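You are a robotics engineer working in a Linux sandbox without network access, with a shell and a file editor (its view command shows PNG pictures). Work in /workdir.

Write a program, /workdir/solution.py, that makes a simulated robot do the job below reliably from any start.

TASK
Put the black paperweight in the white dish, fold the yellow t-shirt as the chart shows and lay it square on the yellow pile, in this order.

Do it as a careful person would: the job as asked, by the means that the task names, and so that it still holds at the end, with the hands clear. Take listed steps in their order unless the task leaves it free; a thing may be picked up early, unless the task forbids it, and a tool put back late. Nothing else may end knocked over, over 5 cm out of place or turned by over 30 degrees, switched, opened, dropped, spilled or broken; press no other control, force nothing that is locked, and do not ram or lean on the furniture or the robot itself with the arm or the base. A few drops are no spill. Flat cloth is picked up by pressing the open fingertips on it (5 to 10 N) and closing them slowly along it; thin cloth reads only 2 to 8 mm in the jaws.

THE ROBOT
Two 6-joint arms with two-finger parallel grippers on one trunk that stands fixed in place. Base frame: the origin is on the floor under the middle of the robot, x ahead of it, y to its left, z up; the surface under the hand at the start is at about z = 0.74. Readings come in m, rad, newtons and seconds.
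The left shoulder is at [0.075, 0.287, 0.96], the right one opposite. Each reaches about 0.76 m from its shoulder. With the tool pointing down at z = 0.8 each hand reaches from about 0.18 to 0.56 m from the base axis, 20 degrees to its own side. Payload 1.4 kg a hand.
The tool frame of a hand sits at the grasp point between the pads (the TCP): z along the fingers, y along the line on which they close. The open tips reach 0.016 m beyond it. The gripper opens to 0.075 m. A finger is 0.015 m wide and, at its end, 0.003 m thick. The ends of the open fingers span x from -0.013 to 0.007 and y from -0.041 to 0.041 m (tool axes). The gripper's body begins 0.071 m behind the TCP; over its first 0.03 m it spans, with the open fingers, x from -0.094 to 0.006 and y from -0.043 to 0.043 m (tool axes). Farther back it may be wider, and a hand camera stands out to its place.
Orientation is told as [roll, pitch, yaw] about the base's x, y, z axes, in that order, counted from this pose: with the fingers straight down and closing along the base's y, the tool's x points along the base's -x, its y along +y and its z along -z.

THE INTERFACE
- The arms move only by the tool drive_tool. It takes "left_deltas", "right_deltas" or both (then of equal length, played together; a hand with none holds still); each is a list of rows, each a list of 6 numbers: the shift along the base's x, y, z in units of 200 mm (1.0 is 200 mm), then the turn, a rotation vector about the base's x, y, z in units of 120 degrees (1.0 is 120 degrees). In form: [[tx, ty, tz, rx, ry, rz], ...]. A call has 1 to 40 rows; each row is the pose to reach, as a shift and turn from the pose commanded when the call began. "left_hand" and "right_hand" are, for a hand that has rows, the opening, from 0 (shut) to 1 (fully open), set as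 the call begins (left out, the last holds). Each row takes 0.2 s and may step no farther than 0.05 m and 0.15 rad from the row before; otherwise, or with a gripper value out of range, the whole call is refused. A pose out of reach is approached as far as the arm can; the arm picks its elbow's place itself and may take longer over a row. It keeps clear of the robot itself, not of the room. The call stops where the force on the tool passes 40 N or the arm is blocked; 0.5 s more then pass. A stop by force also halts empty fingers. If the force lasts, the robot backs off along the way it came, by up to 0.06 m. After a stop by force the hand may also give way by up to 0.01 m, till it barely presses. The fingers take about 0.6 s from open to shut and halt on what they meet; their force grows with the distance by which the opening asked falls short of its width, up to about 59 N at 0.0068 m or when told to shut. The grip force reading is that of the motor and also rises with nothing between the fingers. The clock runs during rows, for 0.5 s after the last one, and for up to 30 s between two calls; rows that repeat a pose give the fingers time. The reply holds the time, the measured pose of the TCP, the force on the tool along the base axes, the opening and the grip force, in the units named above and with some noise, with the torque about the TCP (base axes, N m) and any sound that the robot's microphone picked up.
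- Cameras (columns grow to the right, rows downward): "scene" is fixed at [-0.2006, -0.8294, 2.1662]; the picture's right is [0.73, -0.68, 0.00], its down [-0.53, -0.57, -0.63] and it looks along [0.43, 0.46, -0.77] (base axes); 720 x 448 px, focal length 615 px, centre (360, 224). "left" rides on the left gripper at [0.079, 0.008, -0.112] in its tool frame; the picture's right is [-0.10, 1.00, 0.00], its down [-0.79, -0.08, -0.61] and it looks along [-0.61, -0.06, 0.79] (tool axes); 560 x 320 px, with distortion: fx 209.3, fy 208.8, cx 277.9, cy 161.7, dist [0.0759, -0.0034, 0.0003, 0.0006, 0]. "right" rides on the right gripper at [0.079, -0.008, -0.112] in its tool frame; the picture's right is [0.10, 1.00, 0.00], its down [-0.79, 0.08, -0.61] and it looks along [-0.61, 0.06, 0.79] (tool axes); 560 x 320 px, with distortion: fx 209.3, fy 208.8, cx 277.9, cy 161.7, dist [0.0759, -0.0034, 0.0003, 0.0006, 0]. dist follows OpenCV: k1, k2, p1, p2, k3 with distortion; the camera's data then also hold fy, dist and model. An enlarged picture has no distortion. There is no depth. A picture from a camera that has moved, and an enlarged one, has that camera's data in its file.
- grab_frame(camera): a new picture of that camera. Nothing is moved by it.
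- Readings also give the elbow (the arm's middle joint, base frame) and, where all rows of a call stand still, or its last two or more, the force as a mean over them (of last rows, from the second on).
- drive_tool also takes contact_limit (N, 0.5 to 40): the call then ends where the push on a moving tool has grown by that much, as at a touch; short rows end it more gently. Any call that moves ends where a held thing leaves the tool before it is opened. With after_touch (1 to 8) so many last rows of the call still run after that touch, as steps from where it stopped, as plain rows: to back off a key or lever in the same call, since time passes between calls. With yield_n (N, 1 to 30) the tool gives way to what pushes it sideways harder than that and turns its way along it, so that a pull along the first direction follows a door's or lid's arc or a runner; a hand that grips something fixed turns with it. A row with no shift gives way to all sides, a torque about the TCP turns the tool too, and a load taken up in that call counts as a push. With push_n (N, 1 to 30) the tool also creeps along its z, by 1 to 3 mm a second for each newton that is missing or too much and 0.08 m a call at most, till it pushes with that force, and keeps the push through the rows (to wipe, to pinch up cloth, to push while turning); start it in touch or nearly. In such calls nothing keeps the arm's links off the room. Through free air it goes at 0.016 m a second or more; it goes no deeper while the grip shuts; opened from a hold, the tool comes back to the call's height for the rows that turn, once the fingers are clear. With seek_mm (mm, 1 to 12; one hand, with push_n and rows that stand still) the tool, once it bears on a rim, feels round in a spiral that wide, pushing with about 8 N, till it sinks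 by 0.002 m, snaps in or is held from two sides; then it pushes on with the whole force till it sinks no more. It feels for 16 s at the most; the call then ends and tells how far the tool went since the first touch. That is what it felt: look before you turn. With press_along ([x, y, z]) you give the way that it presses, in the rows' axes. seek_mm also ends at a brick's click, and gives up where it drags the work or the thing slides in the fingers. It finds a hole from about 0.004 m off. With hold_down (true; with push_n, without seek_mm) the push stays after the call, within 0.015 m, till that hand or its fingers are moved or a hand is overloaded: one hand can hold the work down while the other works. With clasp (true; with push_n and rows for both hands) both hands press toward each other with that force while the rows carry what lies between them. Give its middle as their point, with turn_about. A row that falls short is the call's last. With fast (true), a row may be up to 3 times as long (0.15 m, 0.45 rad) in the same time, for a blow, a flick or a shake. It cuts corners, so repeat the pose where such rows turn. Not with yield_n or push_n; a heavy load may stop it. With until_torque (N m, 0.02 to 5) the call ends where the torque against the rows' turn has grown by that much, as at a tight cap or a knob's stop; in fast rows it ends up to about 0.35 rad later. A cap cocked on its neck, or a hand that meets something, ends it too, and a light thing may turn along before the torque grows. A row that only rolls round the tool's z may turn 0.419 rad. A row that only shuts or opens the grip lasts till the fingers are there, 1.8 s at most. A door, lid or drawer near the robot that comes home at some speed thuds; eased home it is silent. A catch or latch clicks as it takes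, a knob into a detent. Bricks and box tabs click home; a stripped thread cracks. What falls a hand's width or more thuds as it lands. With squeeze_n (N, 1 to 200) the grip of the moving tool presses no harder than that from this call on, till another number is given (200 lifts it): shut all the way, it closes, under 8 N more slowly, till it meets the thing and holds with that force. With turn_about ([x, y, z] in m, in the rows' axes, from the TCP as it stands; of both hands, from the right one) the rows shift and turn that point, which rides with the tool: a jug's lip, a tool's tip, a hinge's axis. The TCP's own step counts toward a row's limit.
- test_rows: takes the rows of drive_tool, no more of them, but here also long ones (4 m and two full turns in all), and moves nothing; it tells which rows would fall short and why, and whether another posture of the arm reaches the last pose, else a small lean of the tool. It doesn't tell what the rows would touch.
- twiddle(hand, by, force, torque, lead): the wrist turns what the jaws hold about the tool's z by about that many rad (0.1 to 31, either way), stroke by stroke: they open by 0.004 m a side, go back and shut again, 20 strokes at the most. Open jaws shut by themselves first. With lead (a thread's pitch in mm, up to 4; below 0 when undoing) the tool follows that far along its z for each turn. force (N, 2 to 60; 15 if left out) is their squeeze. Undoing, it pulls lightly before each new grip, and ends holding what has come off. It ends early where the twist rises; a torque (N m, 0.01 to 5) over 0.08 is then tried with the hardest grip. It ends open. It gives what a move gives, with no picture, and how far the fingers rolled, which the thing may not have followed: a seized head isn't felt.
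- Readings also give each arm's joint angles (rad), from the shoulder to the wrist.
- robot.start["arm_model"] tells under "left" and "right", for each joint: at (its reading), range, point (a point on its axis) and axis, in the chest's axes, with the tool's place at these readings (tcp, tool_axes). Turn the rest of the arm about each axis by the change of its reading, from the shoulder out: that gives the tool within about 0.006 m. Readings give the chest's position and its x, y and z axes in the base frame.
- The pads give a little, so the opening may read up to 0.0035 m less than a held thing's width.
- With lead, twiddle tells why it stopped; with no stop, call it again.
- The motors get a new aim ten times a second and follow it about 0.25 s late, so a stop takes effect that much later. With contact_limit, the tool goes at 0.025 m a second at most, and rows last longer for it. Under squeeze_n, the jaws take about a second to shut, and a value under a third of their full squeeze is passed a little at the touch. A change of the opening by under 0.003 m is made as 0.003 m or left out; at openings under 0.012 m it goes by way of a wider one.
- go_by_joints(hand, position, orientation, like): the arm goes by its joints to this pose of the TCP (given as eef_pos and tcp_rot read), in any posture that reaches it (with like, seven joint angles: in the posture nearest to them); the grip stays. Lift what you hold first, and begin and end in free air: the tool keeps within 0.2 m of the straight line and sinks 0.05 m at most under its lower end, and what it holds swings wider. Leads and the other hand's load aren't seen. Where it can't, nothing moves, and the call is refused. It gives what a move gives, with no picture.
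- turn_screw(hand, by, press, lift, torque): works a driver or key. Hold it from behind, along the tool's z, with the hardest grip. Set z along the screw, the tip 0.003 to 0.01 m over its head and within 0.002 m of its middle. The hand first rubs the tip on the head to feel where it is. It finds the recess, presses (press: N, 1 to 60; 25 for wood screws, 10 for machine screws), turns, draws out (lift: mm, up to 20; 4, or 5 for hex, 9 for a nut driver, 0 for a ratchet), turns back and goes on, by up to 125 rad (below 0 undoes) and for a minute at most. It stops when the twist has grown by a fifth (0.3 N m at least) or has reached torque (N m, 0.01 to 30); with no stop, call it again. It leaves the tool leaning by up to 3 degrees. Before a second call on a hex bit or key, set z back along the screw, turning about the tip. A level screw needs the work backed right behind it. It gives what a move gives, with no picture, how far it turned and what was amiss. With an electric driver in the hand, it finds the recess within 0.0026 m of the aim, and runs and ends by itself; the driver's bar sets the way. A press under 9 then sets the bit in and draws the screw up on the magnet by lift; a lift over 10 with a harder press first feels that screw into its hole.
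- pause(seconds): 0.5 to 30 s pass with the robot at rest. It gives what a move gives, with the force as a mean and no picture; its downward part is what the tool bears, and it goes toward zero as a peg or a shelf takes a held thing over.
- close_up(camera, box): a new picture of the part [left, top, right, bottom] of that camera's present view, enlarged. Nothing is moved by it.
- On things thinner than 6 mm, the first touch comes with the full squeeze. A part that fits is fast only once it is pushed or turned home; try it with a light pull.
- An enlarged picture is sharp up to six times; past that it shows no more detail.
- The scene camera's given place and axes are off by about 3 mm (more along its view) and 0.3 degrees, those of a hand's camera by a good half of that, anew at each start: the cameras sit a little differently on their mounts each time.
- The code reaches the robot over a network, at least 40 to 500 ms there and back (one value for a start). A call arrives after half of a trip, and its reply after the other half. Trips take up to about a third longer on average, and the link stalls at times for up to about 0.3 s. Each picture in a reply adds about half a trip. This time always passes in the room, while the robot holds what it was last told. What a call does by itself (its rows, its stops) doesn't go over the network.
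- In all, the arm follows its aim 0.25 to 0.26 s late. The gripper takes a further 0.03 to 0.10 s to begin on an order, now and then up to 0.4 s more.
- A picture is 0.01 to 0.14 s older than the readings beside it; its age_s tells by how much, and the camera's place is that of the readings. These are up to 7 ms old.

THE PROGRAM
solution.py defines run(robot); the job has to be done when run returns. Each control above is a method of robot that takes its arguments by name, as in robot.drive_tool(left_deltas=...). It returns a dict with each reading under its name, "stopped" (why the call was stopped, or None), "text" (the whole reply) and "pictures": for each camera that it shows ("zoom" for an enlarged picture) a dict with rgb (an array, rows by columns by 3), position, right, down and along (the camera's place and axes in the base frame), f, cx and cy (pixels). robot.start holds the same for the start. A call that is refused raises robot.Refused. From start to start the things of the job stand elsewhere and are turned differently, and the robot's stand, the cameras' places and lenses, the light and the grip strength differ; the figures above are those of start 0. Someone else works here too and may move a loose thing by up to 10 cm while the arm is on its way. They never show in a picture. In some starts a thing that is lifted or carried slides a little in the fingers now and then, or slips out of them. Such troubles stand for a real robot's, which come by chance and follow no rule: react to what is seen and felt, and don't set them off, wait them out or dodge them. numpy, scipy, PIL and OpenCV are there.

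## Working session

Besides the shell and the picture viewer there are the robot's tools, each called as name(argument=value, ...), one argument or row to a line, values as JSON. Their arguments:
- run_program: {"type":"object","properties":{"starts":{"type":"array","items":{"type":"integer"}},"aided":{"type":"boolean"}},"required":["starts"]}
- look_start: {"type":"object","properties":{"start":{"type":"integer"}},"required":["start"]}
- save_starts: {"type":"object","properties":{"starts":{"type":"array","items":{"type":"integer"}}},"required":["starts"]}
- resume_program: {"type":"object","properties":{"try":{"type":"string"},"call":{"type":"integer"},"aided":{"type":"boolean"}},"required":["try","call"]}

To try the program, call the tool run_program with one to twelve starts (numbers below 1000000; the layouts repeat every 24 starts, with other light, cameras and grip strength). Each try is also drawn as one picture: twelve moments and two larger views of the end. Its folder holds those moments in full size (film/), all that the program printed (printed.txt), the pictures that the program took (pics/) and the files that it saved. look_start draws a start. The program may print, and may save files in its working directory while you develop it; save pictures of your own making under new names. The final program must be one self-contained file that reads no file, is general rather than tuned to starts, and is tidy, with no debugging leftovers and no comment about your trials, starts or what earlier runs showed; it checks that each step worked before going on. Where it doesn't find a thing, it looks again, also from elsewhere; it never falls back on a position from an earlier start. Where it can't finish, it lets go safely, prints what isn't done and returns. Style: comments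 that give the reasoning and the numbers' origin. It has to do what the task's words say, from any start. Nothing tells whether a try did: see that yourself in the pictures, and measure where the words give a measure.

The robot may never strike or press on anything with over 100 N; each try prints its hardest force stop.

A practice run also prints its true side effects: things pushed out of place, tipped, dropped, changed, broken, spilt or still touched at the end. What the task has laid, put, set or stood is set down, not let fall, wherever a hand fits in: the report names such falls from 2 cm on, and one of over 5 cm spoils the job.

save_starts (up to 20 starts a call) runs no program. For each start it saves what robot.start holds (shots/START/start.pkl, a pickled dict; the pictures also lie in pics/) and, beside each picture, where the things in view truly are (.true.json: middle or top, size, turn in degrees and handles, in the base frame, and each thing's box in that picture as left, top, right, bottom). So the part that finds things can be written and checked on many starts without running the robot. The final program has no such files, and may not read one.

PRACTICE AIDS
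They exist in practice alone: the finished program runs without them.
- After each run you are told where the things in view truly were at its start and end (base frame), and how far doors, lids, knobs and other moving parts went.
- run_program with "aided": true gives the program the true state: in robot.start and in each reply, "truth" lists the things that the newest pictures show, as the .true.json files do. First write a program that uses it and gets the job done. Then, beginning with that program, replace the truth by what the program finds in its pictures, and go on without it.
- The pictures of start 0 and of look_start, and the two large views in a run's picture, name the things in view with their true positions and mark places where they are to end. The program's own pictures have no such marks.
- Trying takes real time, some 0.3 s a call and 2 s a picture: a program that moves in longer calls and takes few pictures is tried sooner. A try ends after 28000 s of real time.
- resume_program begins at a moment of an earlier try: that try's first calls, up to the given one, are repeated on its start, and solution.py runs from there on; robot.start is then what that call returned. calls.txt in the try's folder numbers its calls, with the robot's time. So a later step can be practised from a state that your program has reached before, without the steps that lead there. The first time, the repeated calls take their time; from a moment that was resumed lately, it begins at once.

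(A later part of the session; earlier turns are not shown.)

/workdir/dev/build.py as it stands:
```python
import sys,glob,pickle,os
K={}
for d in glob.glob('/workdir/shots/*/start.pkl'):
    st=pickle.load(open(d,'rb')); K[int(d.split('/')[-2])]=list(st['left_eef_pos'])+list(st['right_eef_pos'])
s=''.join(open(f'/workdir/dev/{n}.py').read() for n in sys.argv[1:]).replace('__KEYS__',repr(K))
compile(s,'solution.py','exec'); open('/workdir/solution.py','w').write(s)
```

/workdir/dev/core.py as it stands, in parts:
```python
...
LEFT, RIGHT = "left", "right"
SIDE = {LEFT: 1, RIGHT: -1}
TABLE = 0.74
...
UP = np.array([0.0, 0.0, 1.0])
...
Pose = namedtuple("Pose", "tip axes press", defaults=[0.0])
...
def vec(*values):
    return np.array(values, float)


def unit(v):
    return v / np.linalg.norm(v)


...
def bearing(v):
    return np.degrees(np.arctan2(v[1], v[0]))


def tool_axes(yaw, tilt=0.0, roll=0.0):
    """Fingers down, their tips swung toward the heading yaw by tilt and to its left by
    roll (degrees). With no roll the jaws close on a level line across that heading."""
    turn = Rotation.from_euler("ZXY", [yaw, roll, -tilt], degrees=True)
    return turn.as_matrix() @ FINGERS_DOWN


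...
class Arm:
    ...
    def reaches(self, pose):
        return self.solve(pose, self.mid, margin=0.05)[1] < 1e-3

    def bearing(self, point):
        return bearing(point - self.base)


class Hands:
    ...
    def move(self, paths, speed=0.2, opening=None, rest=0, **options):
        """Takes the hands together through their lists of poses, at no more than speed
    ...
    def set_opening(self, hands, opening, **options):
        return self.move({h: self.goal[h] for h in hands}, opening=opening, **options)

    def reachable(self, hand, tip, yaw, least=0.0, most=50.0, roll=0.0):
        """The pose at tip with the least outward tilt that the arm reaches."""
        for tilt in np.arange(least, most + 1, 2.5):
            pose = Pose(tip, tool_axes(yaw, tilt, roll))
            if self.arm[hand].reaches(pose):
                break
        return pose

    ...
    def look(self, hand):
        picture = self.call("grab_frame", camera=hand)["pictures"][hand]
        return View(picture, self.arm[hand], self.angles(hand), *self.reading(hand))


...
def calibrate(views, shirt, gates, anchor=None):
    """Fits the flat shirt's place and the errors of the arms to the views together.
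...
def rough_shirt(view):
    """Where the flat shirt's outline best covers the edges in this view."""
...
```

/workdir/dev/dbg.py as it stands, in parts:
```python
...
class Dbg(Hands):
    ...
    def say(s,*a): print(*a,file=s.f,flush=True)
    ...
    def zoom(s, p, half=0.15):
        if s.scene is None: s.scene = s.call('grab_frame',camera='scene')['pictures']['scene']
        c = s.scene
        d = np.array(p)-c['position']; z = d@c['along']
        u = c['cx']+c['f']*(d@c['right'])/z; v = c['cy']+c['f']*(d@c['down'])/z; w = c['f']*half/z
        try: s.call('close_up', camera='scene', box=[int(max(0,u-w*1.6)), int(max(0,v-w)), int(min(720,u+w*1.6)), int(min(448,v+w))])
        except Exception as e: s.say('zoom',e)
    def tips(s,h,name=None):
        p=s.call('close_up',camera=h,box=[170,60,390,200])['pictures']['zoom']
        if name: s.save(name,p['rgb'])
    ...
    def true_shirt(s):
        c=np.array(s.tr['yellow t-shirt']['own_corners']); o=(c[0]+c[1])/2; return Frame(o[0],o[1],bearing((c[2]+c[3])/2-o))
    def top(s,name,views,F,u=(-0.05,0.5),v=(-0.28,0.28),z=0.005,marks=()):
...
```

```bash
cd /workdir; cat > dev/steps.py <<'E'

def survey(b):
    b.move({LEFT:b.reachable(LEFT,vec(0.38,0.24,0.94),-75),RIGHT:b.reachable(RIGHT,vec(0.36,-0.14,0.94),80)},rest=1,tag='v1')
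    views=[b.look(h) for h in SIDE]
    S=rough_shirt(views[0]); T=b.true_shirt(); anchor=np.r_[T.origin[:2],T.yaw]
    S,n=calibrate(views,S,(0.06,0.04,0.02,0.01))
    e=lambda S:np.r_[(S.origin-T.origin)[:2]*1e3,S.yaw-T.yaw].round(1)
    for u,v,z,turn,tilt in ((0.27,0.19,0.87,-40,0),(0.12,0.15,0.9,30,-5),(0.09,0.16,0.83,-40,-10)):
        g={}
        for h,sg in SIDE.items():
            p=S(u,sg*v,z-TABLE); p[0]=max(p[0],0.27); g[h]=b.reachable(h,p,b.arm[h].bearing(p)+sg*turn,tilt)
        b.move(g,rest=1)
        views+=[b.look(h) for h in SIDE]
        S,n=calibrate(views,S,(0.025,0.01,0.005))
    b.say('shirt',e(S),n)
    S,n=calibrate(views,S,(0.01,0.005),anchor)
    json.dump(dict(model=b.robot.start['arm_model'],error={h:b.arm[h].error.tolist() for h in SIDE},S=[*S.origin[:2],S.yaw]),open('cal.json','w'))
    return S
def up(p,h): return Pose(p.tip+h*UP,p.axes)
def weight(b):
    W=np.array(b.tr['black paperweight']['centre']); D=np.array(b.tr['white dish']['centre'])
    put=b.reachable(RIGHT,vec(D[0],D[1],0.751),b.arm[RIGHT].bearing(D),least=5)
    tilt=np.degrees(np.arccos(-put.axes[2,2]))
    take=Pose(vec(W[0],W[1],0.787),tool_axes(b.arm[RIGHT].bearing(W),tilt))
    b.move({RIGHT:[up(take,0.08)]},opening=0.075); b.move({RIGHT:take},speed=0.1,tag='at w')
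    b.set_opening([RIGHT],0,squeeze_n=30,rest=2,tag='grip')
    b.move({RIGHT:[up(take,0.06),up(put,0.09),up(put,0.02)]},tag='carry'); b.move({RIGHT:Pose(put.tip,put.axes,3)},speed=0.05,rest=1,tag='put')
    b.set_opening([RIGHT],0.06); b.move({RIGHT:up(put,0.1)})
def pinch(b,g,opening,force=7,pics=True):
    hs=list(g)
    b.move({h:up(p,0.05) for h,p in g.items()},opening=opening,tag='above')
    b.move({h:up(p,0.012) for h,p in g.items()},speed=0.1,tag='low')
    b.move({h:[p,Pose(p.tip,p.axes,force)] for h,p in g.items()},speed=0.06,tag='press')
    if pics:
        for h in hs: b.tips(h,'a'+h[0])
    b.set_opening(hs,0,squeeze_n=30,rest=3,tag='pinch')
def state(b):
    t=b.tr['yellow t-shirt']; b.say({k:t[k] for k in t if k not in('name','box')})
def side(b,S,sg,fold=0.09):
    tip,low=vec(0.341,0.262),vec(0.249,0.205); t=unit(low-tip); n=vec(-t[1],t[0]); n*=-np.sign(n[1])
    for along in (0.05,0.06,0.07,0.08,0.09):
        far=tip+along*t+0.018*n; p=S(far[0],sg*far[1],0.001)
        if b.arm[LEFT].reaches(Pose(p,tool_axes(b.arm[LEFT].bearing(p),42))): break
    G={LEFT:far,RIGHT:vec(max(0.025,0.26-S(0,sg*0.16)[0]),0.157)}
    def pose(h,s,lift=0):
        u,v=G[h]; r=v-fold
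        z=0.001+lift+np.interp(s,[0,0.1,0.3,0.5,0.7,0.9,1],np.array([0,0.35,0.68,0.75,0.55,0.2,0])*r+np.array([0,5,10,12,12,12,8])*1e-3)
        p=S(u,sg*(v-2*r*s),z)
        if h==LEFT: return b.reachable(h,p,b.arm[h].bearing(S(u,sg*v))*(1-s/2)+b.arm[h].bearing(p)*s/2,least=32,most=47)
        return b.reachable(h,p,88,least=42,most=47)
    b.move({h:pose(h,0,0.08) for h in G},opening=0.034,tag='ready')
    pinch(b,{h:pose(h,0) for h in G},0.034)
    b.move({h:[pose(h,s) for s in (0,0.1,0.3,0.5)] for h in G},speed=0.12,tag='half')
    b.zoom(S(0.22,0),0.2)
    b.move({h:[pose(h,s) for s in (0.7,0.9,1)] for h in G},speed=0.12,tag='over')
    b.set_opening(G,0.025,tag='open')
    b.move({h:pose(h,1,0.06) for h in G},tag='up')
    b.zoom(S(0.22,0),0.2)
def overview(b,S,name,marks=()):
    b.move({LEFT:b.reachable(LEFT,S(0.3,0.17,0.17),-70),RIGHT:b.reachable(RIGHT,S(0.12,-0.17,0.17),75)},opening=0.0,rest=1,tag='away')
    b.top(name,[b.look(h) for h in SIDE],S,marks=marks); state(b)
E
cat > dev/e10.py <<'E'

def run(robot):
    b=Dbg(robot); S=survey(b); weight(b)
    b.move({LEFT:b.reachable(LEFT,S(0.3,0.05,0.12),-25,30),RIGHT:b.reachable(RIGHT,vec(0.3,S.origin[1]-0.2,0.86),85,30)},tag='ready')
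    M=[[(0,0.09),(0.43,0.09),(0.43,-0.09),(0,-0.09)]]
    side(b,S,-1)
    b.move({LEFT:b.reachable(LEFT,S(0.3,0.24,0.1),10,30)})
    side(b,S,1)
    b.move({RIGHT:b.reachable(RIGHT,S(0.12,-0.17,0.12),80,20)})
    overview(b,S,'top',M)
E
python3 dev/build.py core dbg steps e10
```

```text
(no output)
```

run_program(
  starts=[5,24,27,1,7,2],
  aided=true,
)

```text
start 5: the program ran to its end; ended at 76 s after 51 calls; force stops 0; side effects: none; picture: runs/014_start5/film.png
truly, at the start (base frame, m): black paperweight middle [0.389, -0.257, 0.794], turned -89.0 degrees; tee dish top [0.652, -0.187, 0.744], turned -100.0 degrees; yellow t-shirt middle [0.512, 0.146, 0.742], its own corners (two of the hem, then the upper outer ends) [[0.28, -0.02, 0.742], [0.281, 0.313, 0.742], [0.628, 0.398, 0.743], [0.626, -0.107, 0.743]], the middle of its top edge [0.715, 0.145, 0.742], 100% lying open; folded yellow t-shirt middle [0.407, -0.259, 0.771], turned -88.0 degrees; folded yellow t-shirt middle [0.405, -0.255, 0.75], turned -90.0 degrees
truly, at the end (base frame, m): black paperweight middle [0.648, -0.188, 0.756], turned -86.0 degrees; tee dish top [0.652, -0.187, 0.744], turned -100.0 degrees; yellow t-shirt middle [0.494, 0.177, 0.747], its own corners (two of the hem, then the upper outer ends) [[0.287, 0.107, 0.751], [0.291, 0.189, 0.756], [0.576, 0.377, 0.742], [0.614, 0.184, 0.761]], the middle of its top edge [0.695, 0.141, 0.742], 57% lying open; folded yellow t-shirt middle [0.407, -0.259, 0.771], turned -88.0 degrees; folded yellow t-shirt middle [0.405, -0.255, 0.75], turned -90.0 degrees; blank panel middle [0.56, 0.64, 0.818], turned -90.0 degrees; cup divider middle [0.399, 0.58, 0.778], turned -90.0 degrees; white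 dish middle [0.652, -0.187, 0.748], turned -100.0 degrees; panel rest middle [0.56, 0.64, 0.757], turned -90.0 degrees; divider block middle [0.4, 0.58, 0.75], turned -90.0 degrees; cup divider middle [0.359, 0.58, 0.778], turned -90.0 degrees; split cup middle [0.4, 0.695, 0.764], turned -98.0 degrees

start 24: the program ran to its end; ended at 79 s after 51 calls; force stops 0; side effects: none; picture: runs/014_start24/film.png
truly, at the start (base frame, m): black paperweight middle [0.394, -0.251, 0.794], turned -94.0 degrees; tee dish top [0.63, -0.291, 0.744], turned -110.0 degrees; yellow t-shirt middle [0.498, 0.137, 0.742], its own corners (two of the hem, then the upper outer ends) [[0.277, -0.042, 0.742], [0.257, 0.29, 0.742], [0.598, 0.396, 0.743], [0.627, -0.108, 0.743]], the middle of its top edge [0.701, 0.149, 0.742], 100% lying open; folded yellow t-shirt middle [0.411, -0.255, 0.771], turned -92.0 degrees; folded yellow t-shirt middle [0.41, -0.254, 0.75], turned -95.0 degrees; white dish middle [0.63, -0.291, 0.748], turned -110.0 degrees
truly, at the end (base frame, m): black paperweight middle [0.625, -0.288, 0.756], turned -101.0 degrees; tee dish top [0.631, -0.292, 0.744], turned -110.0 degrees; yellow t-shirt middle [0.488, 0.142, 0.75], its own corners (two of the hem, then the upper outer ends) [[0.324, -0.005, 0.742], [0.276, 0.149, 0.763], [0.55, 0.142, 0.77], [0.589, 0.165, 0.76]], the middle of its top edge [0.688, 0.158, 0.742], 46% lying open; folded yellow t-shirt middle [0.409, -0.256, 0.771], turned -93.0 degrees; folded yellow t-shirt middle [0.41, -0.255, 0.75], turned -95.0 degrees; cup divider middle [0.439, 0.58, 0.778], turned -90.0 degrees; cup divider middle [0.399, 0.58, 0.778], turned -90.0 degrees; divider block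 middle [0.4, 0.58, 0.75], turned -90.0 degrees; cup divider middle [0.359, 0.58, 0.778], turned -90.0 degrees; white dish middle [0.631, -0.292, 0.748], turned -110.0 degrees; split cup middle [0.4, 0.695, 0.764], turned -98.0 degrees

start 27: the program ran to its end; ended at 75 s after 51 calls; force stops 0; side effects: none; picture: runs/014_start27/film.png
truly, at the start (base frame, m): black paperweight middle [0.343, -0.277, 0.794], turned -95.0 degrees; tee dish top [0.623, -0.18, 0.744], turned -86.0 degrees; yellow t-shirt middle [0.441, 0.171, 0.742], its own corners (two of the hem, then the upper outer ends) [[0.206, 0.01, 0.742], [0.214, 0.342, 0.742], [0.562, 0.42, 0.743], [0.55, -0.084, 0.743]], the middle of its top edge [0.644, 0.166, 0.742], 100% lying open; folded yellow t-shirt middle [0.36, -0.282, 0.771], turned -94.0 degrees; folded yellow t-shirt middle [0.359, -0.282, 0.75], turned -96.0 degrees; tote lid middle [0.495, -0.725, 0.886], turned 180.0 degrees; storage tote middle [0.495, -0.725, 0.737], turned 180.0 degrees
truly, at the end (base frame, m): black paperweight middle [0.619, -0.18, 0.756], turned -88.0 degrees; tee dish top [0.625, -0.182, 0.744], turned -86.0 degrees; yellow t-shirt middle [0.424, 0.173, 0.749], its own corners (two of the hem, then the upper outer ends) [[0.192, 0.114, 0.758], [0.216, 0.205, 0.761], [0.55, 0.127, 0.77], [0.531, 0.225, 0.751]], the middle of its top edge [0.625, 0.182, 0.742], 46% lying open; cup divider middle [0.389, 0.58, 0.778], turned -90.0 degrees; blank panel middle [0.51, 0.64, 0.818], turned -90.0 degrees; folded yellow t-shirt middle [0.361, -0.281, 0.771], turned -94.0 degrees; cup divider middle [0.349, 0.58, 0.778], turned -90.0 degrees; folded yellow t-shirt middle [0.359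, -0.281, 0.75], turned -96.0 degrees; divider block middle [0.35, 0.58, 0.75], turned -90.0 degrees; cup divider middle [0.309, 0.58, 0.778], turned -90.0 degrees; panel rest middle [0.51, 0.64, 0.757], turned -90.0 degrees; white dish middle [0.625, -0.182, 0.748], turned -86.0 degrees; split cup middle [0.35, 0.695, 0.764], turned -98.0 degrees

start 1: the program ran to its end; ended at 77 s after 51 calls; force stops 1, the hardest at 40 N; side effects: none; picture: runs/014_start1/film.png
truly, at the start (base frame, m): black paperweight middle [0.3, -0.251, 0.794], turned -91.0 degrees; tee dish top [0.535, -0.192, 0.744], turned -72.0 degrees; yellow t-shirt middle [0.426, 0.14, 0.742], its own corners (two of the hem, then the upper outer ends) [[0.195, -0.027, 0.742], [0.195, 0.306, 0.742], [0.541, 0.392, 0.743], [0.541, -0.113, 0.743]], the middle of its top edge [0.629, 0.14, 0.742], 100% lying open; folded yellow t-shirt middle [0.318, -0.255, 0.771], turned -90.0 degrees; folded yellow t-shirt middle [0.316, -0.252, 0.75], turned -92.0 degrees; white dish middle [0.535, -0.192, 0.748], turned -72.0 degrees
truly, at the end (base frame, m): black paperweight middle [0.346, -0.235, 0.794], turned -88.0 degrees; tee dish top [0.535, -0.192, 0.744], turned -72.0 degrees; yellow t-shirt middle [0.414, 0.167, 0.747], its own corners (two of the hem, then the upper outer ends) [[0.223, 0.019, 0.748], [0.229, 0.194, 0.762], [0.5, 0.367, 0.744], [0.509, 0.228, 0.76]], the middle of its top edge [0.617, 0.132, 0.742], 58% lying open; folded yellow t-shirt middle [0.318, -0.255, 0.771], turned -90.0 degrees; folded yellow t-shirt middle [0.317, -0.252, 0.75], turned -92.0 degrees; white dish middle [0.535, -0.192, 0.748], turned -72.0 degrees; cup divider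 middle [0.339, 0.58, 0.778], turned -90.0 degrees; blank panel middle [0.46, 0.64, 0.818], turned -90.0 degrees; cup divider middle [0.299, 0.58, 0.778], turned -90.0 degrees; panel rest middle [0.46, 0.64, 0.757], turned -90.0 degrees; divider block middle [0.3, 0.58, 0.75], turned -90.0 degrees; cup divider middle [0.259, 0.58, 0.778], turned -90.0 degrees

start 7: the program ran to its end; ended at 84 s after 51 calls; force stops 0; side effects: none; picture: runs/014_start7/film.png
truly, at the start (base frame, m): black paperweight middle [0.301, -0.292, 0.794], turned -91.0 degrees; tee dish top [0.532, -0.391, 0.744], turned -77.0 degrees; yellow t-shirt middle [0.406, 0.029, 0.742], its own corners (two of the hem, then the upper outer ends) [[0.179, -0.143, 0.742], [0.17, 0.189, 0.742], [0.514, 0.284, 0.743], [0.527, -0.22, 0.743]], the middle of its top edge [0.609, 0.034, 0.742], 100% lying open; folded yellow t-shirt middle [0.319, -0.296, 0.771], turned -90.0 degrees; folded yellow t-shirt middle [0.317, -0.293, 0.75], turned -93.0 degrees; white dish middle [0.532, -0.391, 0.748], turned -77.0 degrees
truly, at the end (base frame, m): black paperweight middle [0.527, -0.387, 0.756], turned -104.0 degrees; tee dish top [0.532, -0.391, 0.744], turned -77.0 degrees; yellow t-shirt middle [0.404, 0.036, 0.75], its own corners (two of the hem, then the upper outer ends) [[0.188, -0.023, 0.764], [0.234, 0.102, 0.751], [0.554, 0.008, 0.764], [0.46, 0.021, 0.749]], the middle of its top edge [0.603, 0.04, 0.742], 40% lying open; folded yellow t-shirt middle [0.32, -0.294, 0.771], turned -91.0 degrees; folded yellow t-shirt middle [0.318, -0.293, 0.75], turned -93.0 degrees; blank panel middle [0.46, 0.54, 0.818], turned -90.0 degrees; white dish middle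 [0.532, -0.391, 0.748], turned -77.0 degrees

start 2: the program ran to its end; ended at 79 s after 51 calls; force stops 2, the hardest at 40 N; side effects: none; picture: runs/014_start2/film.png
truly, at the start (base frame, m): black paperweight middle [0.296, -0.272, 0.794], turned -87.0 degrees; tee dish top [0.536, -0.19, 0.744], turned -103.0 degrees; yellow t-shirt middle [0.41, 0.156, 0.742], its own corners (two of the hem, then the upper outer ends) [[0.175, -0.005, 0.742], [0.183, 0.328, 0.742], [0.531, 0.405, 0.743], [0.519, -0.099, 0.743]], the middle of its top edge [0.613, 0.151, 0.742], 100% lying open; folded yellow t-shirt middle [0.314, -0.274, 0.771], turned -86.0 degrees; tote lid middle [0.445, -0.725, 0.886], turned 180.0 degrees; folded yellow t-shirt middle [0.315, -0.269, 0.75], turned -89.0 degrees; storage tote middle [0.445, -0.725, 0.737], turned 180.0 degrees; white dish middle [0.536, -0.19, 0.748], turned -103.0 degrees
truly, at the end (base frame, m): black paperweight middle [0.53, -0.188, 0.756], turned -83.0 degrees; yellow t-shirt middle [0.411, 0.155, 0.751], its own corners (two of the hem, then the upper outer ends) [[0.226, 0.02, 0.743], [0.213, 0.208, 0.746], [0.473, 0.153, 0.788], [0.499, 0.146, 0.751]], the middle of its top edge [0.609, 0.164, 0.742], 44% lying open; folded yellow t-shirt middle [0.314, -0.274, 0.771], turned -86.0 degrees; folded yellow t-shirt middle [0.315, -0.269, 0.75], turned -89.0 degrees; white dish middle [0.535, -0.19, 0.748], turned -102.0 degrees
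```

```bash
cd /workdir; cat dev/grid.py; for s in 5 24 27 1 7 2; do echo == $s; grep -E '!!|pinch|over|half|grip|put' runs/014_start$s/log.txt | cut -c1-190; done; python3 dev/grid.py 014 '*top.png' 420
```

```text
import sys,glob,cv2,numpy as np,os
# usage: grid.py run 'pattern' height [starts...]  : one row per start
run,pat,H=sys.argv[1],sys.argv[2].split(','),int(sys.argv[3]); W=1700
ds=[f'/workdir/runs/{run}_start{s}' for s in sys.argv[4:]] or sorted(glob.glob(f'/workdir/runs/{run}_*'))
ims=[]
for d in ds:
    for f in sorted(sum((glob.glob(d+'/'+p) for p in pat),[])):
        im=cv2.imread(f); s=H/im.shape[0]; im=cv2.resize(im,None,fx=s,fy=s,interpolation=cv2.INTER_AREA)[:H]
        t=d.split('start')[-1]+':'+os.path.basename(f)[:-4]
        cv2.putText(im,t,(3,14),0,0.5,(255,255,255),3);cv2.putText(im,t,(3,14),0,0.5,(0,0,200),1); ims.append(im)
rows=[];cur=[]
for im in ims:
    if sum(i.shape[1] for i in cur)+im.shape[1]>W: rows.append(cur);cur=[]
    cur.append(im)
rows.append(cur); w=max(sum(i.shape[1] for i in r) for r in rows); out=np.zeros((H*len(rows),w,3),np.uint8)
for k,r in enumerate(rows):
    x=0
    for im in r: out[k*H:k*H+im.shape[0],x:x+im.shape[1]]=im; x+=im.shape[1]
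cv2.imwrite('/tmp/sheet.png',out); print(out.shape,len(ims))
== 5
[15] grip     t=22 w=27 r [ 0.384 -0.257  0.785] e=[-5  0 -2] 1d F=[1 0 2] o=44.0
[17] put      t=27 w=34 r [ 0.643 -0.19   0.749] e=[-9 -3 -2] 2d F=[2 1 9] o=44.0
[27] pinch    t=41 w=113 l [ 0.588 -0.081  0.749] e=[ 0 -7  8] 1d F=[-4  2 10] o=2.8 | r [ 0.304 -0.005  0.746] e=[-1  6  5] 1d F=[-2 -1 13] o=1.9
[28] half     t=44 w=168 l [0.582 0.06  0.833] e=[ -7   4 -18] 2d F=[ 0 -1 -2] o=2.8 | r [0.305 0.056 0.802] e=[ 0 -1 -1] 0d F=[-1 -2  0] o=1.9
[30] over     t=46 w=212 l [0.59  0.182 0.754] e=[ 2 -4  5] 1d F=[0 0 3] o=3.1 | r [0.308 0.123 0.755] e=[3 0 6] 1d F=[-2 -2  3] o=1.9
[41] pinch    t=58 w=314 l [0.593 0.361 0.747] e=[ 4 -5  6] 2d F=[-3 -1 13] o=0.0 | r [0.312 0.309 0.752] e=[ 6  6 11] 2d F=[ 0 -1  9] o=2.2
[42] half     t=61 w=342 l [0.586 0.234 0.848] e=[-2 -1 -3] 0d F=[-4  1  0] o=0.0 | r [0.305 0.236 0.798] e=[-1  0 -5] 1d F=[2 5 0] o=2.5
[44] over     t=63 w=360 l [0.588 0.108 0.752] e=[-1  2  3] 0d F=[-4  2  1] o=0.0 | r [0.304 0.181 0.756] e=[-1 11  7] 3d F=[-1  1  4] o=2.5
== 24
[15] grip     t=26 w=30 r [ 0.39  -0.25   0.785] e=[-4  1 -2] 1d F=[-1  0  1] o=43.9
[17] put      t=30 w=36 r [ 0.619 -0.291  0.748] e=[-11   0  -3] 2d F=[-6  0  4] o=43.9
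[27] pinch    t=47 w=130 l [ 0.586 -0.085  0.746] e=[-2 -7  5] 1d F=[-4  3 11] o=2.4 | r [ 0.299 -0.036  0.744] e=[-2 -4  3] 1d F=[-3 -6 20] o=9.2
   !![28] stopped in row 10 (right hand): the held thing left the tool; the commanded pose is now the measured one
[28] half     t=50 w=188 l [0.584 0.005 0.835] e=[0 0 0] 0d F=[0 0 0] o=2.7 | r [0.299 0.01  0.796] e=[0 0 0] 0d F=[0 0 0] o=0.0
[30] over     t=53 w=238 l [0.573 0.18  0.752] e=[ 0 -2  3] 1d F=[0 0 3] o=2.7 | r [0.294 0.104 0.751] e=[1 2 2] 0d F=[-1 -2  2] o=0.0
[41] pinch    t=65 w=343 l [0.562 0.357 0.744] e=[ 0 -5  3] 2d F=[-2  0 11] o=1.4 | r [0.289 0.289 0.751] e=[ 7  7 10] 3d F=[-1  0 10] o=9.9
[42] half     t=68 w=367 l [0.57  0.229 0.853] e=[ 1 -3  2] 0d F=[-4  1  1] o=1.7 | r [0.287 0.213 0.796] e=[ 0 -2 -7] 1d F=[ 2  5 -1] o=3.1
[44] over     t=71 w=387 l [0.575 0.104 0.753] e=[-1  3  4] 1d F=[-4  1  2] o=1.7 | r [0.29  0.155 0.755] e=[0 7 6] 2d F=[0 0 3] o=3.1
== 27
[15] grip     t=24 w=32 r [ 0.338 -0.276  0.784] e=[-5  1 -3] 1d F=[-1 -1  2] o=44.2
[17] put      t=29 w=39 r [ 0.611 -0.182  0.746] e=[-12  -2  -5] 3d F=[-2 -1  5] o=44.2
[27] pinch    t=43 w=112 l [ 0.516 -0.049  0.745] e=[3 2 4] 1d F=[-1  0 10] o=3.1 | r [0.262 0.009 0.744] e=[ 2 -9  3] 2d F=[ -2 -10  25] o=2.4
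[28] half     t=46 w=166 l [0.514 0.081 0.846] e=[-1  2 -5] 1d F=[ 3 -1  0] o=3.4 | r [0.263 0.085 0.804] e=[2 1 1] 0d F=[-1 -2  1] o=0.0
[30] over     t=49 w=209 l [0.516 0.206 0.75 ] e=[-3 -3  1] 1d F=[0 0 1] o=3.4 | r [0.264 0.15  0.75 ] e=[ 1 -2  1] 0d F=[-1 -3  2] o=0.0
[41] pinch    t=60 w=314 l [0.525 0.386 0.744] e=[ 2 -3  3] 1d F=[-2  0 12] o=2.0 | r [0.262 0.338 0.75 ] e=[2 6 9] 2d F=[-2 -4  9] o=2.7
[42] half     t=63 w=341 l [0.518 0.259 0.848] e=[-2  0 -3] 0d F=[-1  0 -2] o=2.0 | r [0.258 0.26  0.795] e=[-1 -5 -8] 1d F=[ 2  6 -2] o=3.1
[44] over     t=66 w=361 l [0.514 0.134 0.751] e=[-3  6  2] 1d F=[-4  2  2] o=2.0 | r [0.258 0.208 0.754] e=[ 1 10  5] 3d F=[0 1 5] o=3.1
== 1
[15] grip     t=24 w=28 r [ 0.295 -0.252  0.785] e=[-5 -1 -2] 1d F=[0 0 2] o=44.2
   !![16] stopped in row 6 (right hand): the held thing left the tool; the commanded pose is now the measured one
[17] put      t=31 w=35 r [ 0.529 -0.194  0.743] e=[-6 -2 -8] 1d F=[-6 -2  1] o=0.0
   !![27] stopped in row 4 (right hand): the force on the tool passed its limit at 40 N (the readings are from after the stop); the commanded pose is now the measured one
[27] pinch    t=46 w=122 l [ 0.503 -0.087  0.748] e=[0 0 0] 0d F=[-1  1  3] o=3.0 | r [ 0.261 -0.027  0.747] e=[0 0 0] 0d F=[ 0 -2  6] o=3.6
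[28] half     t=49 w=158 l [0.499 0.053 0.843] e=[-4  3 -8] 1d F=[ 2 -2  0] o=3.3 | r [0.26  0.048 0.801] e=[ 0 -2 -2] 0d F=[-1 -3  0] o=4.0
[30] over     t=51 w=191 l [0.502 0.177 0.749] e=[-1 -3  0] 1d F=[0 0 4] o=3.3 | r [0.26  0.118 0.751] e=[0 1 2] 0d F=[-1 -3  3] o=4.0
[41] pinch    t=62 w=296 l [0.503 0.358 0.741] e=[ 0 -2  0] 1d F=[-2 -1 11] o=1.7 | r [0.257 0.303 0.75 ] e=[-3  7  9] 2d F=[ 0 -1 10] o=3.0
   !![42] stopped in row 7 (left hand): the held thing left the tool; the commanded pose is now the measured one
[42] half     t=65 w=331 l [0.499 0.323 0.8  ] e=[0 0 0] 0d F=[0 1 0] o=0.0 | r [0.257 0.276 0.768] e=[0 0 0] 0d F=[ 1 -1  0] o=3.0
[44] over     t=68 w=360 l [0.501 0.103 0.748] e=[-2  3 -1] 1d F=[-2  1  1] o=0.0 | r [0.26  0.172 0.755] e=[0 9 6] 2d F=[0 1 4] o=3.0
== 7
[15] grip     t=26 w=29 r [ 0.299 -0.292  0.785] e=[-2  0 -2] 1d F=[0 0 2] o=44.5
[17] put      t=30 w=36 r [ 0.526 -0.39   0.748] e=[-6  1 -3] 1d F=[1 0 6] o=44.5
[27] pinch    t=49 w=137 l [ 0.489 -0.194  0.749] e=[ 1 -5  8] 1d F=[-2  1  9] o=2.3 | r [ 0.253 -0.132  0.745] e=[-7  0  4] 2d F=[-3 -5 33] o=5.1
[28] half     t=52 w=199 l [ 0.482 -0.054  0.844] e=[-3  5 -6] 2d F=[ 3 -2  0] o=2.7 | r [ 0.256 -0.067  0.799] e=[-2 -2 -4] 1d F=[-1 -2  0] o=2.0
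[30] over     t=55 w=257 l [0.479 0.066 0.755] e=[-2 -5  6] 1d F=[ 0 -1  3] o=2.7 | r [0.261 0.007 0.753] e=[4 5 4] 1d F=[-2 -2  6] o=2.0
[41] pinch    t=70 w=364 l [0.478 0.246 0.747] e=[ 2 -6  6] 2d F=[-2  0 13] o=1.6 | r [0.262 0.19  0.752] e=[ 2  8 11] 2d F=[-1 -2 14] o=3.1
[42] half     t=73 w=386 l [0.479 0.119 0.851] e=[-1 -2  0] 0d F=[-3  1  0] o=1.6 | r [0.262 0.114 0.801] e=[ 1 -1 -2] 1d F=[ 2  2 -2] o=3.1
[44] over     t=76 w=402 l [ 0.484 -0.005  0.754] e=[1 4 5] 1d F=[-4  2  3] o=1.6 | r [0.264 0.055 0.755] e=[1 7 6] 1d F=[0 0 4] o=3.1
== 2
[15] grip     t=23 w=28 r [ 0.291 -0.271  0.782] e=[-5  1 -5] 1d F=[-1  0  0] o=43.6
[17] put      t=28 w=34 r [ 0.53  -0.19   0.749] e=[-6  0 -2] 1d F=[0 0 6] o=43.6
   !![23] stopped in row 2 (right hand): the force on the tool passed its limit at 40 N (the readings are from after the stop); the commanded pose is now the measured one
   !![27] stopped in row 4 (right hand): the force on the tool passed its limit at 40 N (the readings are from after the stop); the commanded pose is now the measured one
[27] pinch    t=42 w=106 l [ 0.482 -0.064  0.751] e=[0 0 0] 0d F=[0 0 2] o=3.2 | r [ 0.259 -0.006  0.748] e=[0 0 0] 0d F=[-1 -2  2] o=10.8
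[28] half     t=44 w=143 l [0.485 0.065 0.848] e=[ 1  1 -3] 0d F=[ 3 -2 -1] o=3.2 | r [0.261 0.069 0.801] e=[-1 -1 -2] 0d F=[ 0 -2  1] o=14.0
[30] over     t=47 w=176 l [0.488 0.189 0.752] e=[ 0 -5  3] 1d F=[-1  0  5] o=3.2 | r [0.267 0.139 0.754] e=[3 2 5] 1d F=[-1 -2  4] o=14.0
   !![41] stopped in row 4 (right hand): the arm was blocked; the commanded pose is now the measured one
[41] pinch    t=64 w=347 l [0.501 0.37  0.749] e=[0 0 0] 0d F=[-1 -1  4] o=1.8 | r [0.261 0.331 0.762] e=[0 0 0] 0d F=[0 2 1] o=3.2
[42] half     t=67 w=377 l [0.486 0.244 0.848] e=[-3  0 -3] 1d F=[-1  1 -2] o=2.2 | r [0.257 0.244 0.793] e=[ -1  -6 -10] 2d F=[2 4 0] o=3.2
[44] over     t=69 w=398 l [0.483 0.118 0.751] e=[-3  4  2] 1d F=[-4  3  5] o=2.2 | r [0.259 0.199 0.761] e=[ 3 16 12] 4d F=[-1  1  5] o=3.2
(2520, 855, 3) 6
```

View /tmp/sheet.png

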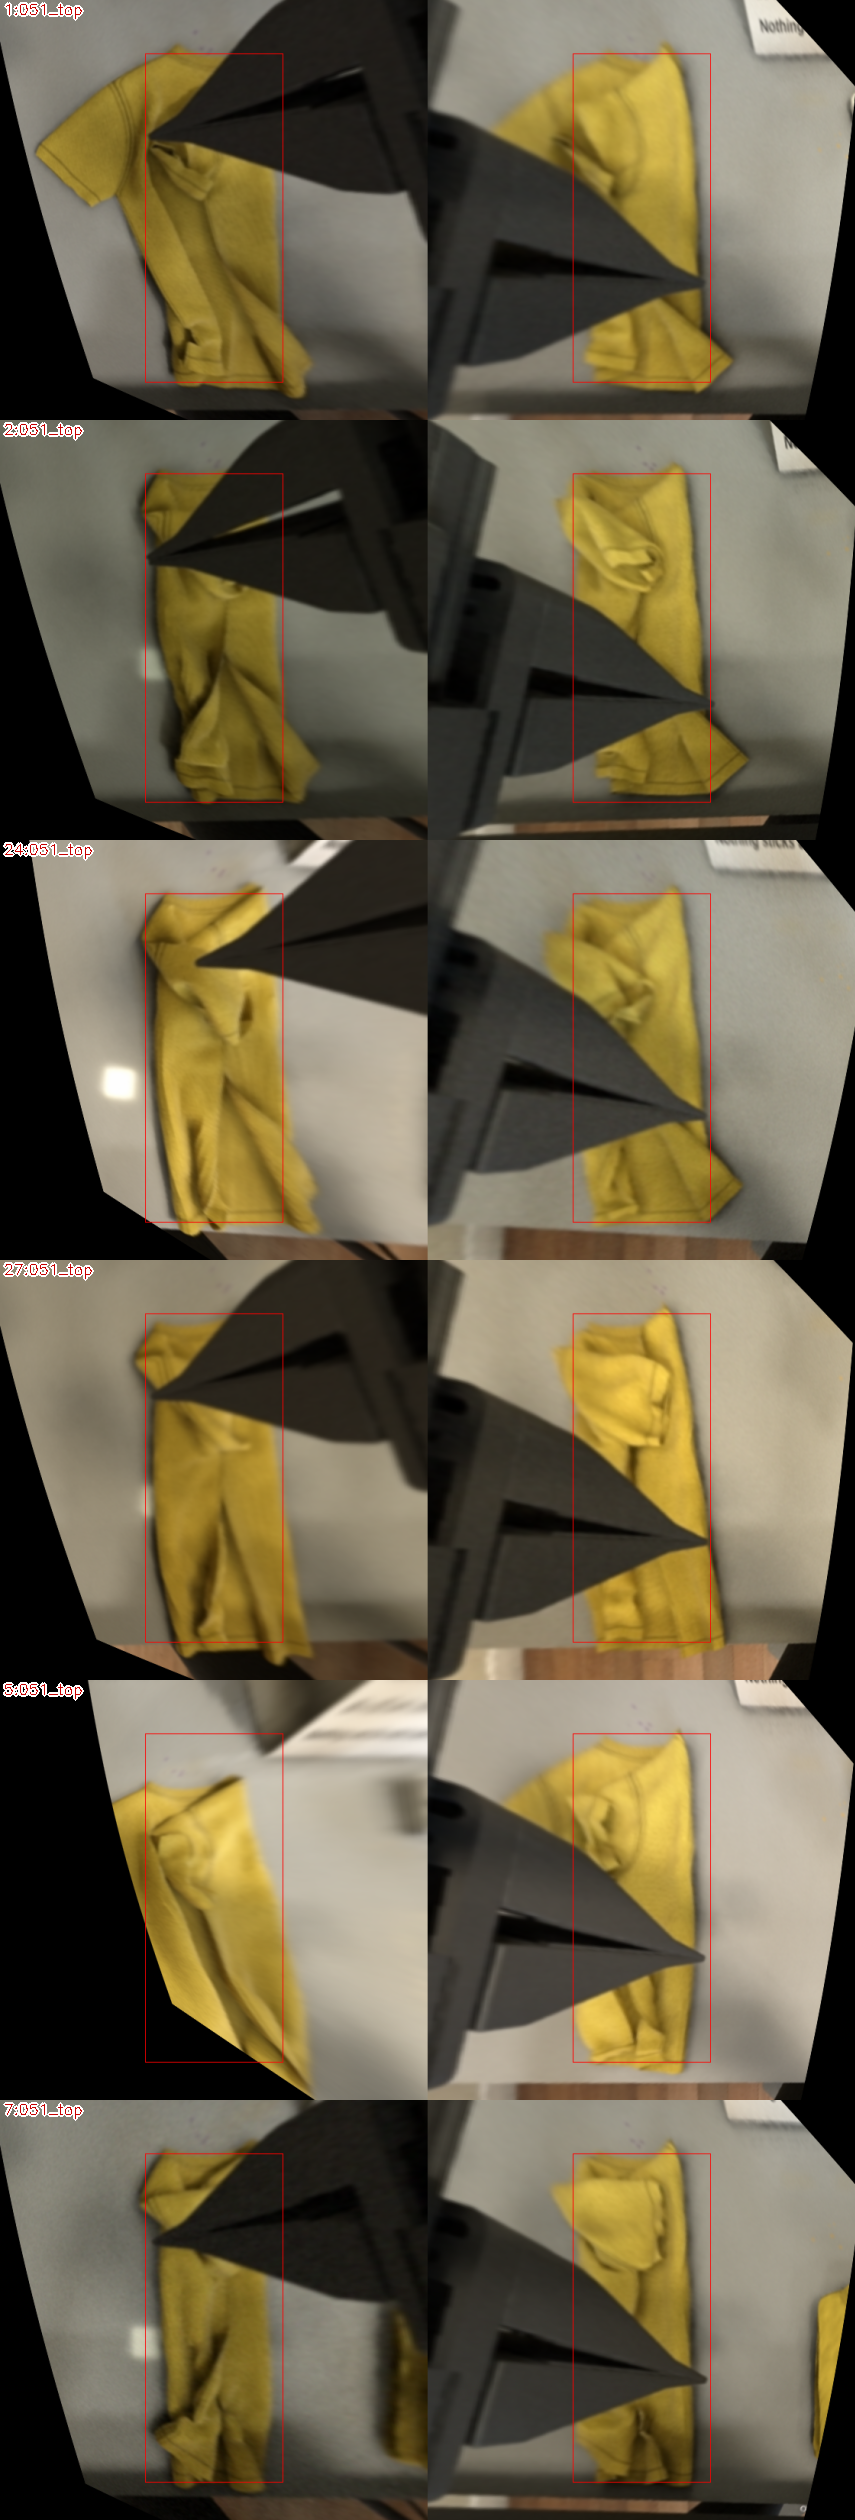

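```bash
cd /workdir; ls runs/014_start27/pics | tr '\n' ' '; python3 - <<'E'
import cv2,glob,numpy as np
rows=[]
for s in (27,5,24):
    fs=sorted(glob.glob(f'/workdir/runs/014_start{s}/pics/*zoom.png'))
    fs=[f for f in fs if cv2.imread(f).shape[1]!=cv2.imread(fs[0]).shape[1] or cv2.imread(f).shape[0]!=cv2.imread(fs[0]).shape[0]]
    print([cv2.imread(f).shape for f in fs])
    rows.append(np.hstack([cv2.resize(cv2.imread(f),(480,300),interpolation=cv2.INTER_AREA) for f in fs[:4]]))
cv2.imwrite('/tmp/sheet.png',np.vstack(rows))
E
```

```text
000_left.json 000_left.png 000_right.json 000_right.png 000_scene.json 000_scene.png 002_left.json 002_left.png 003_right.json 003_right.png 006_left.json 006_left.png 007_right.json 007_right.png 009_left.json 009_left.png 010_right.json 010_right.png 013_left.json 013_left.png 014_right.json 014_right.png 031_zoom.json 031_zoom.png 032_zoom.json 032_zoom.png 036_zoom.json 036_zoom.png 040_zoom.json 040_zoom.png 048_zoom.json 048_zoom.png 049_zoom.json 049_zoom.png 052_zoom.json 052_zoom.png 057_zoom.json 057_zoom.png 061_left.json 061_left.png 062_right.json 062_right.png [(448, 720, 3), (448, 720, 3), (448, 720, 3), (448, 720, 3)]
[(448, 720, 3), (448, 720, 3), (448, 720, 3), (448, 720, 3)]
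[(448, 720, 3), (448, 720, 3), (448, 720, 3), (448, 720, 3)]
```

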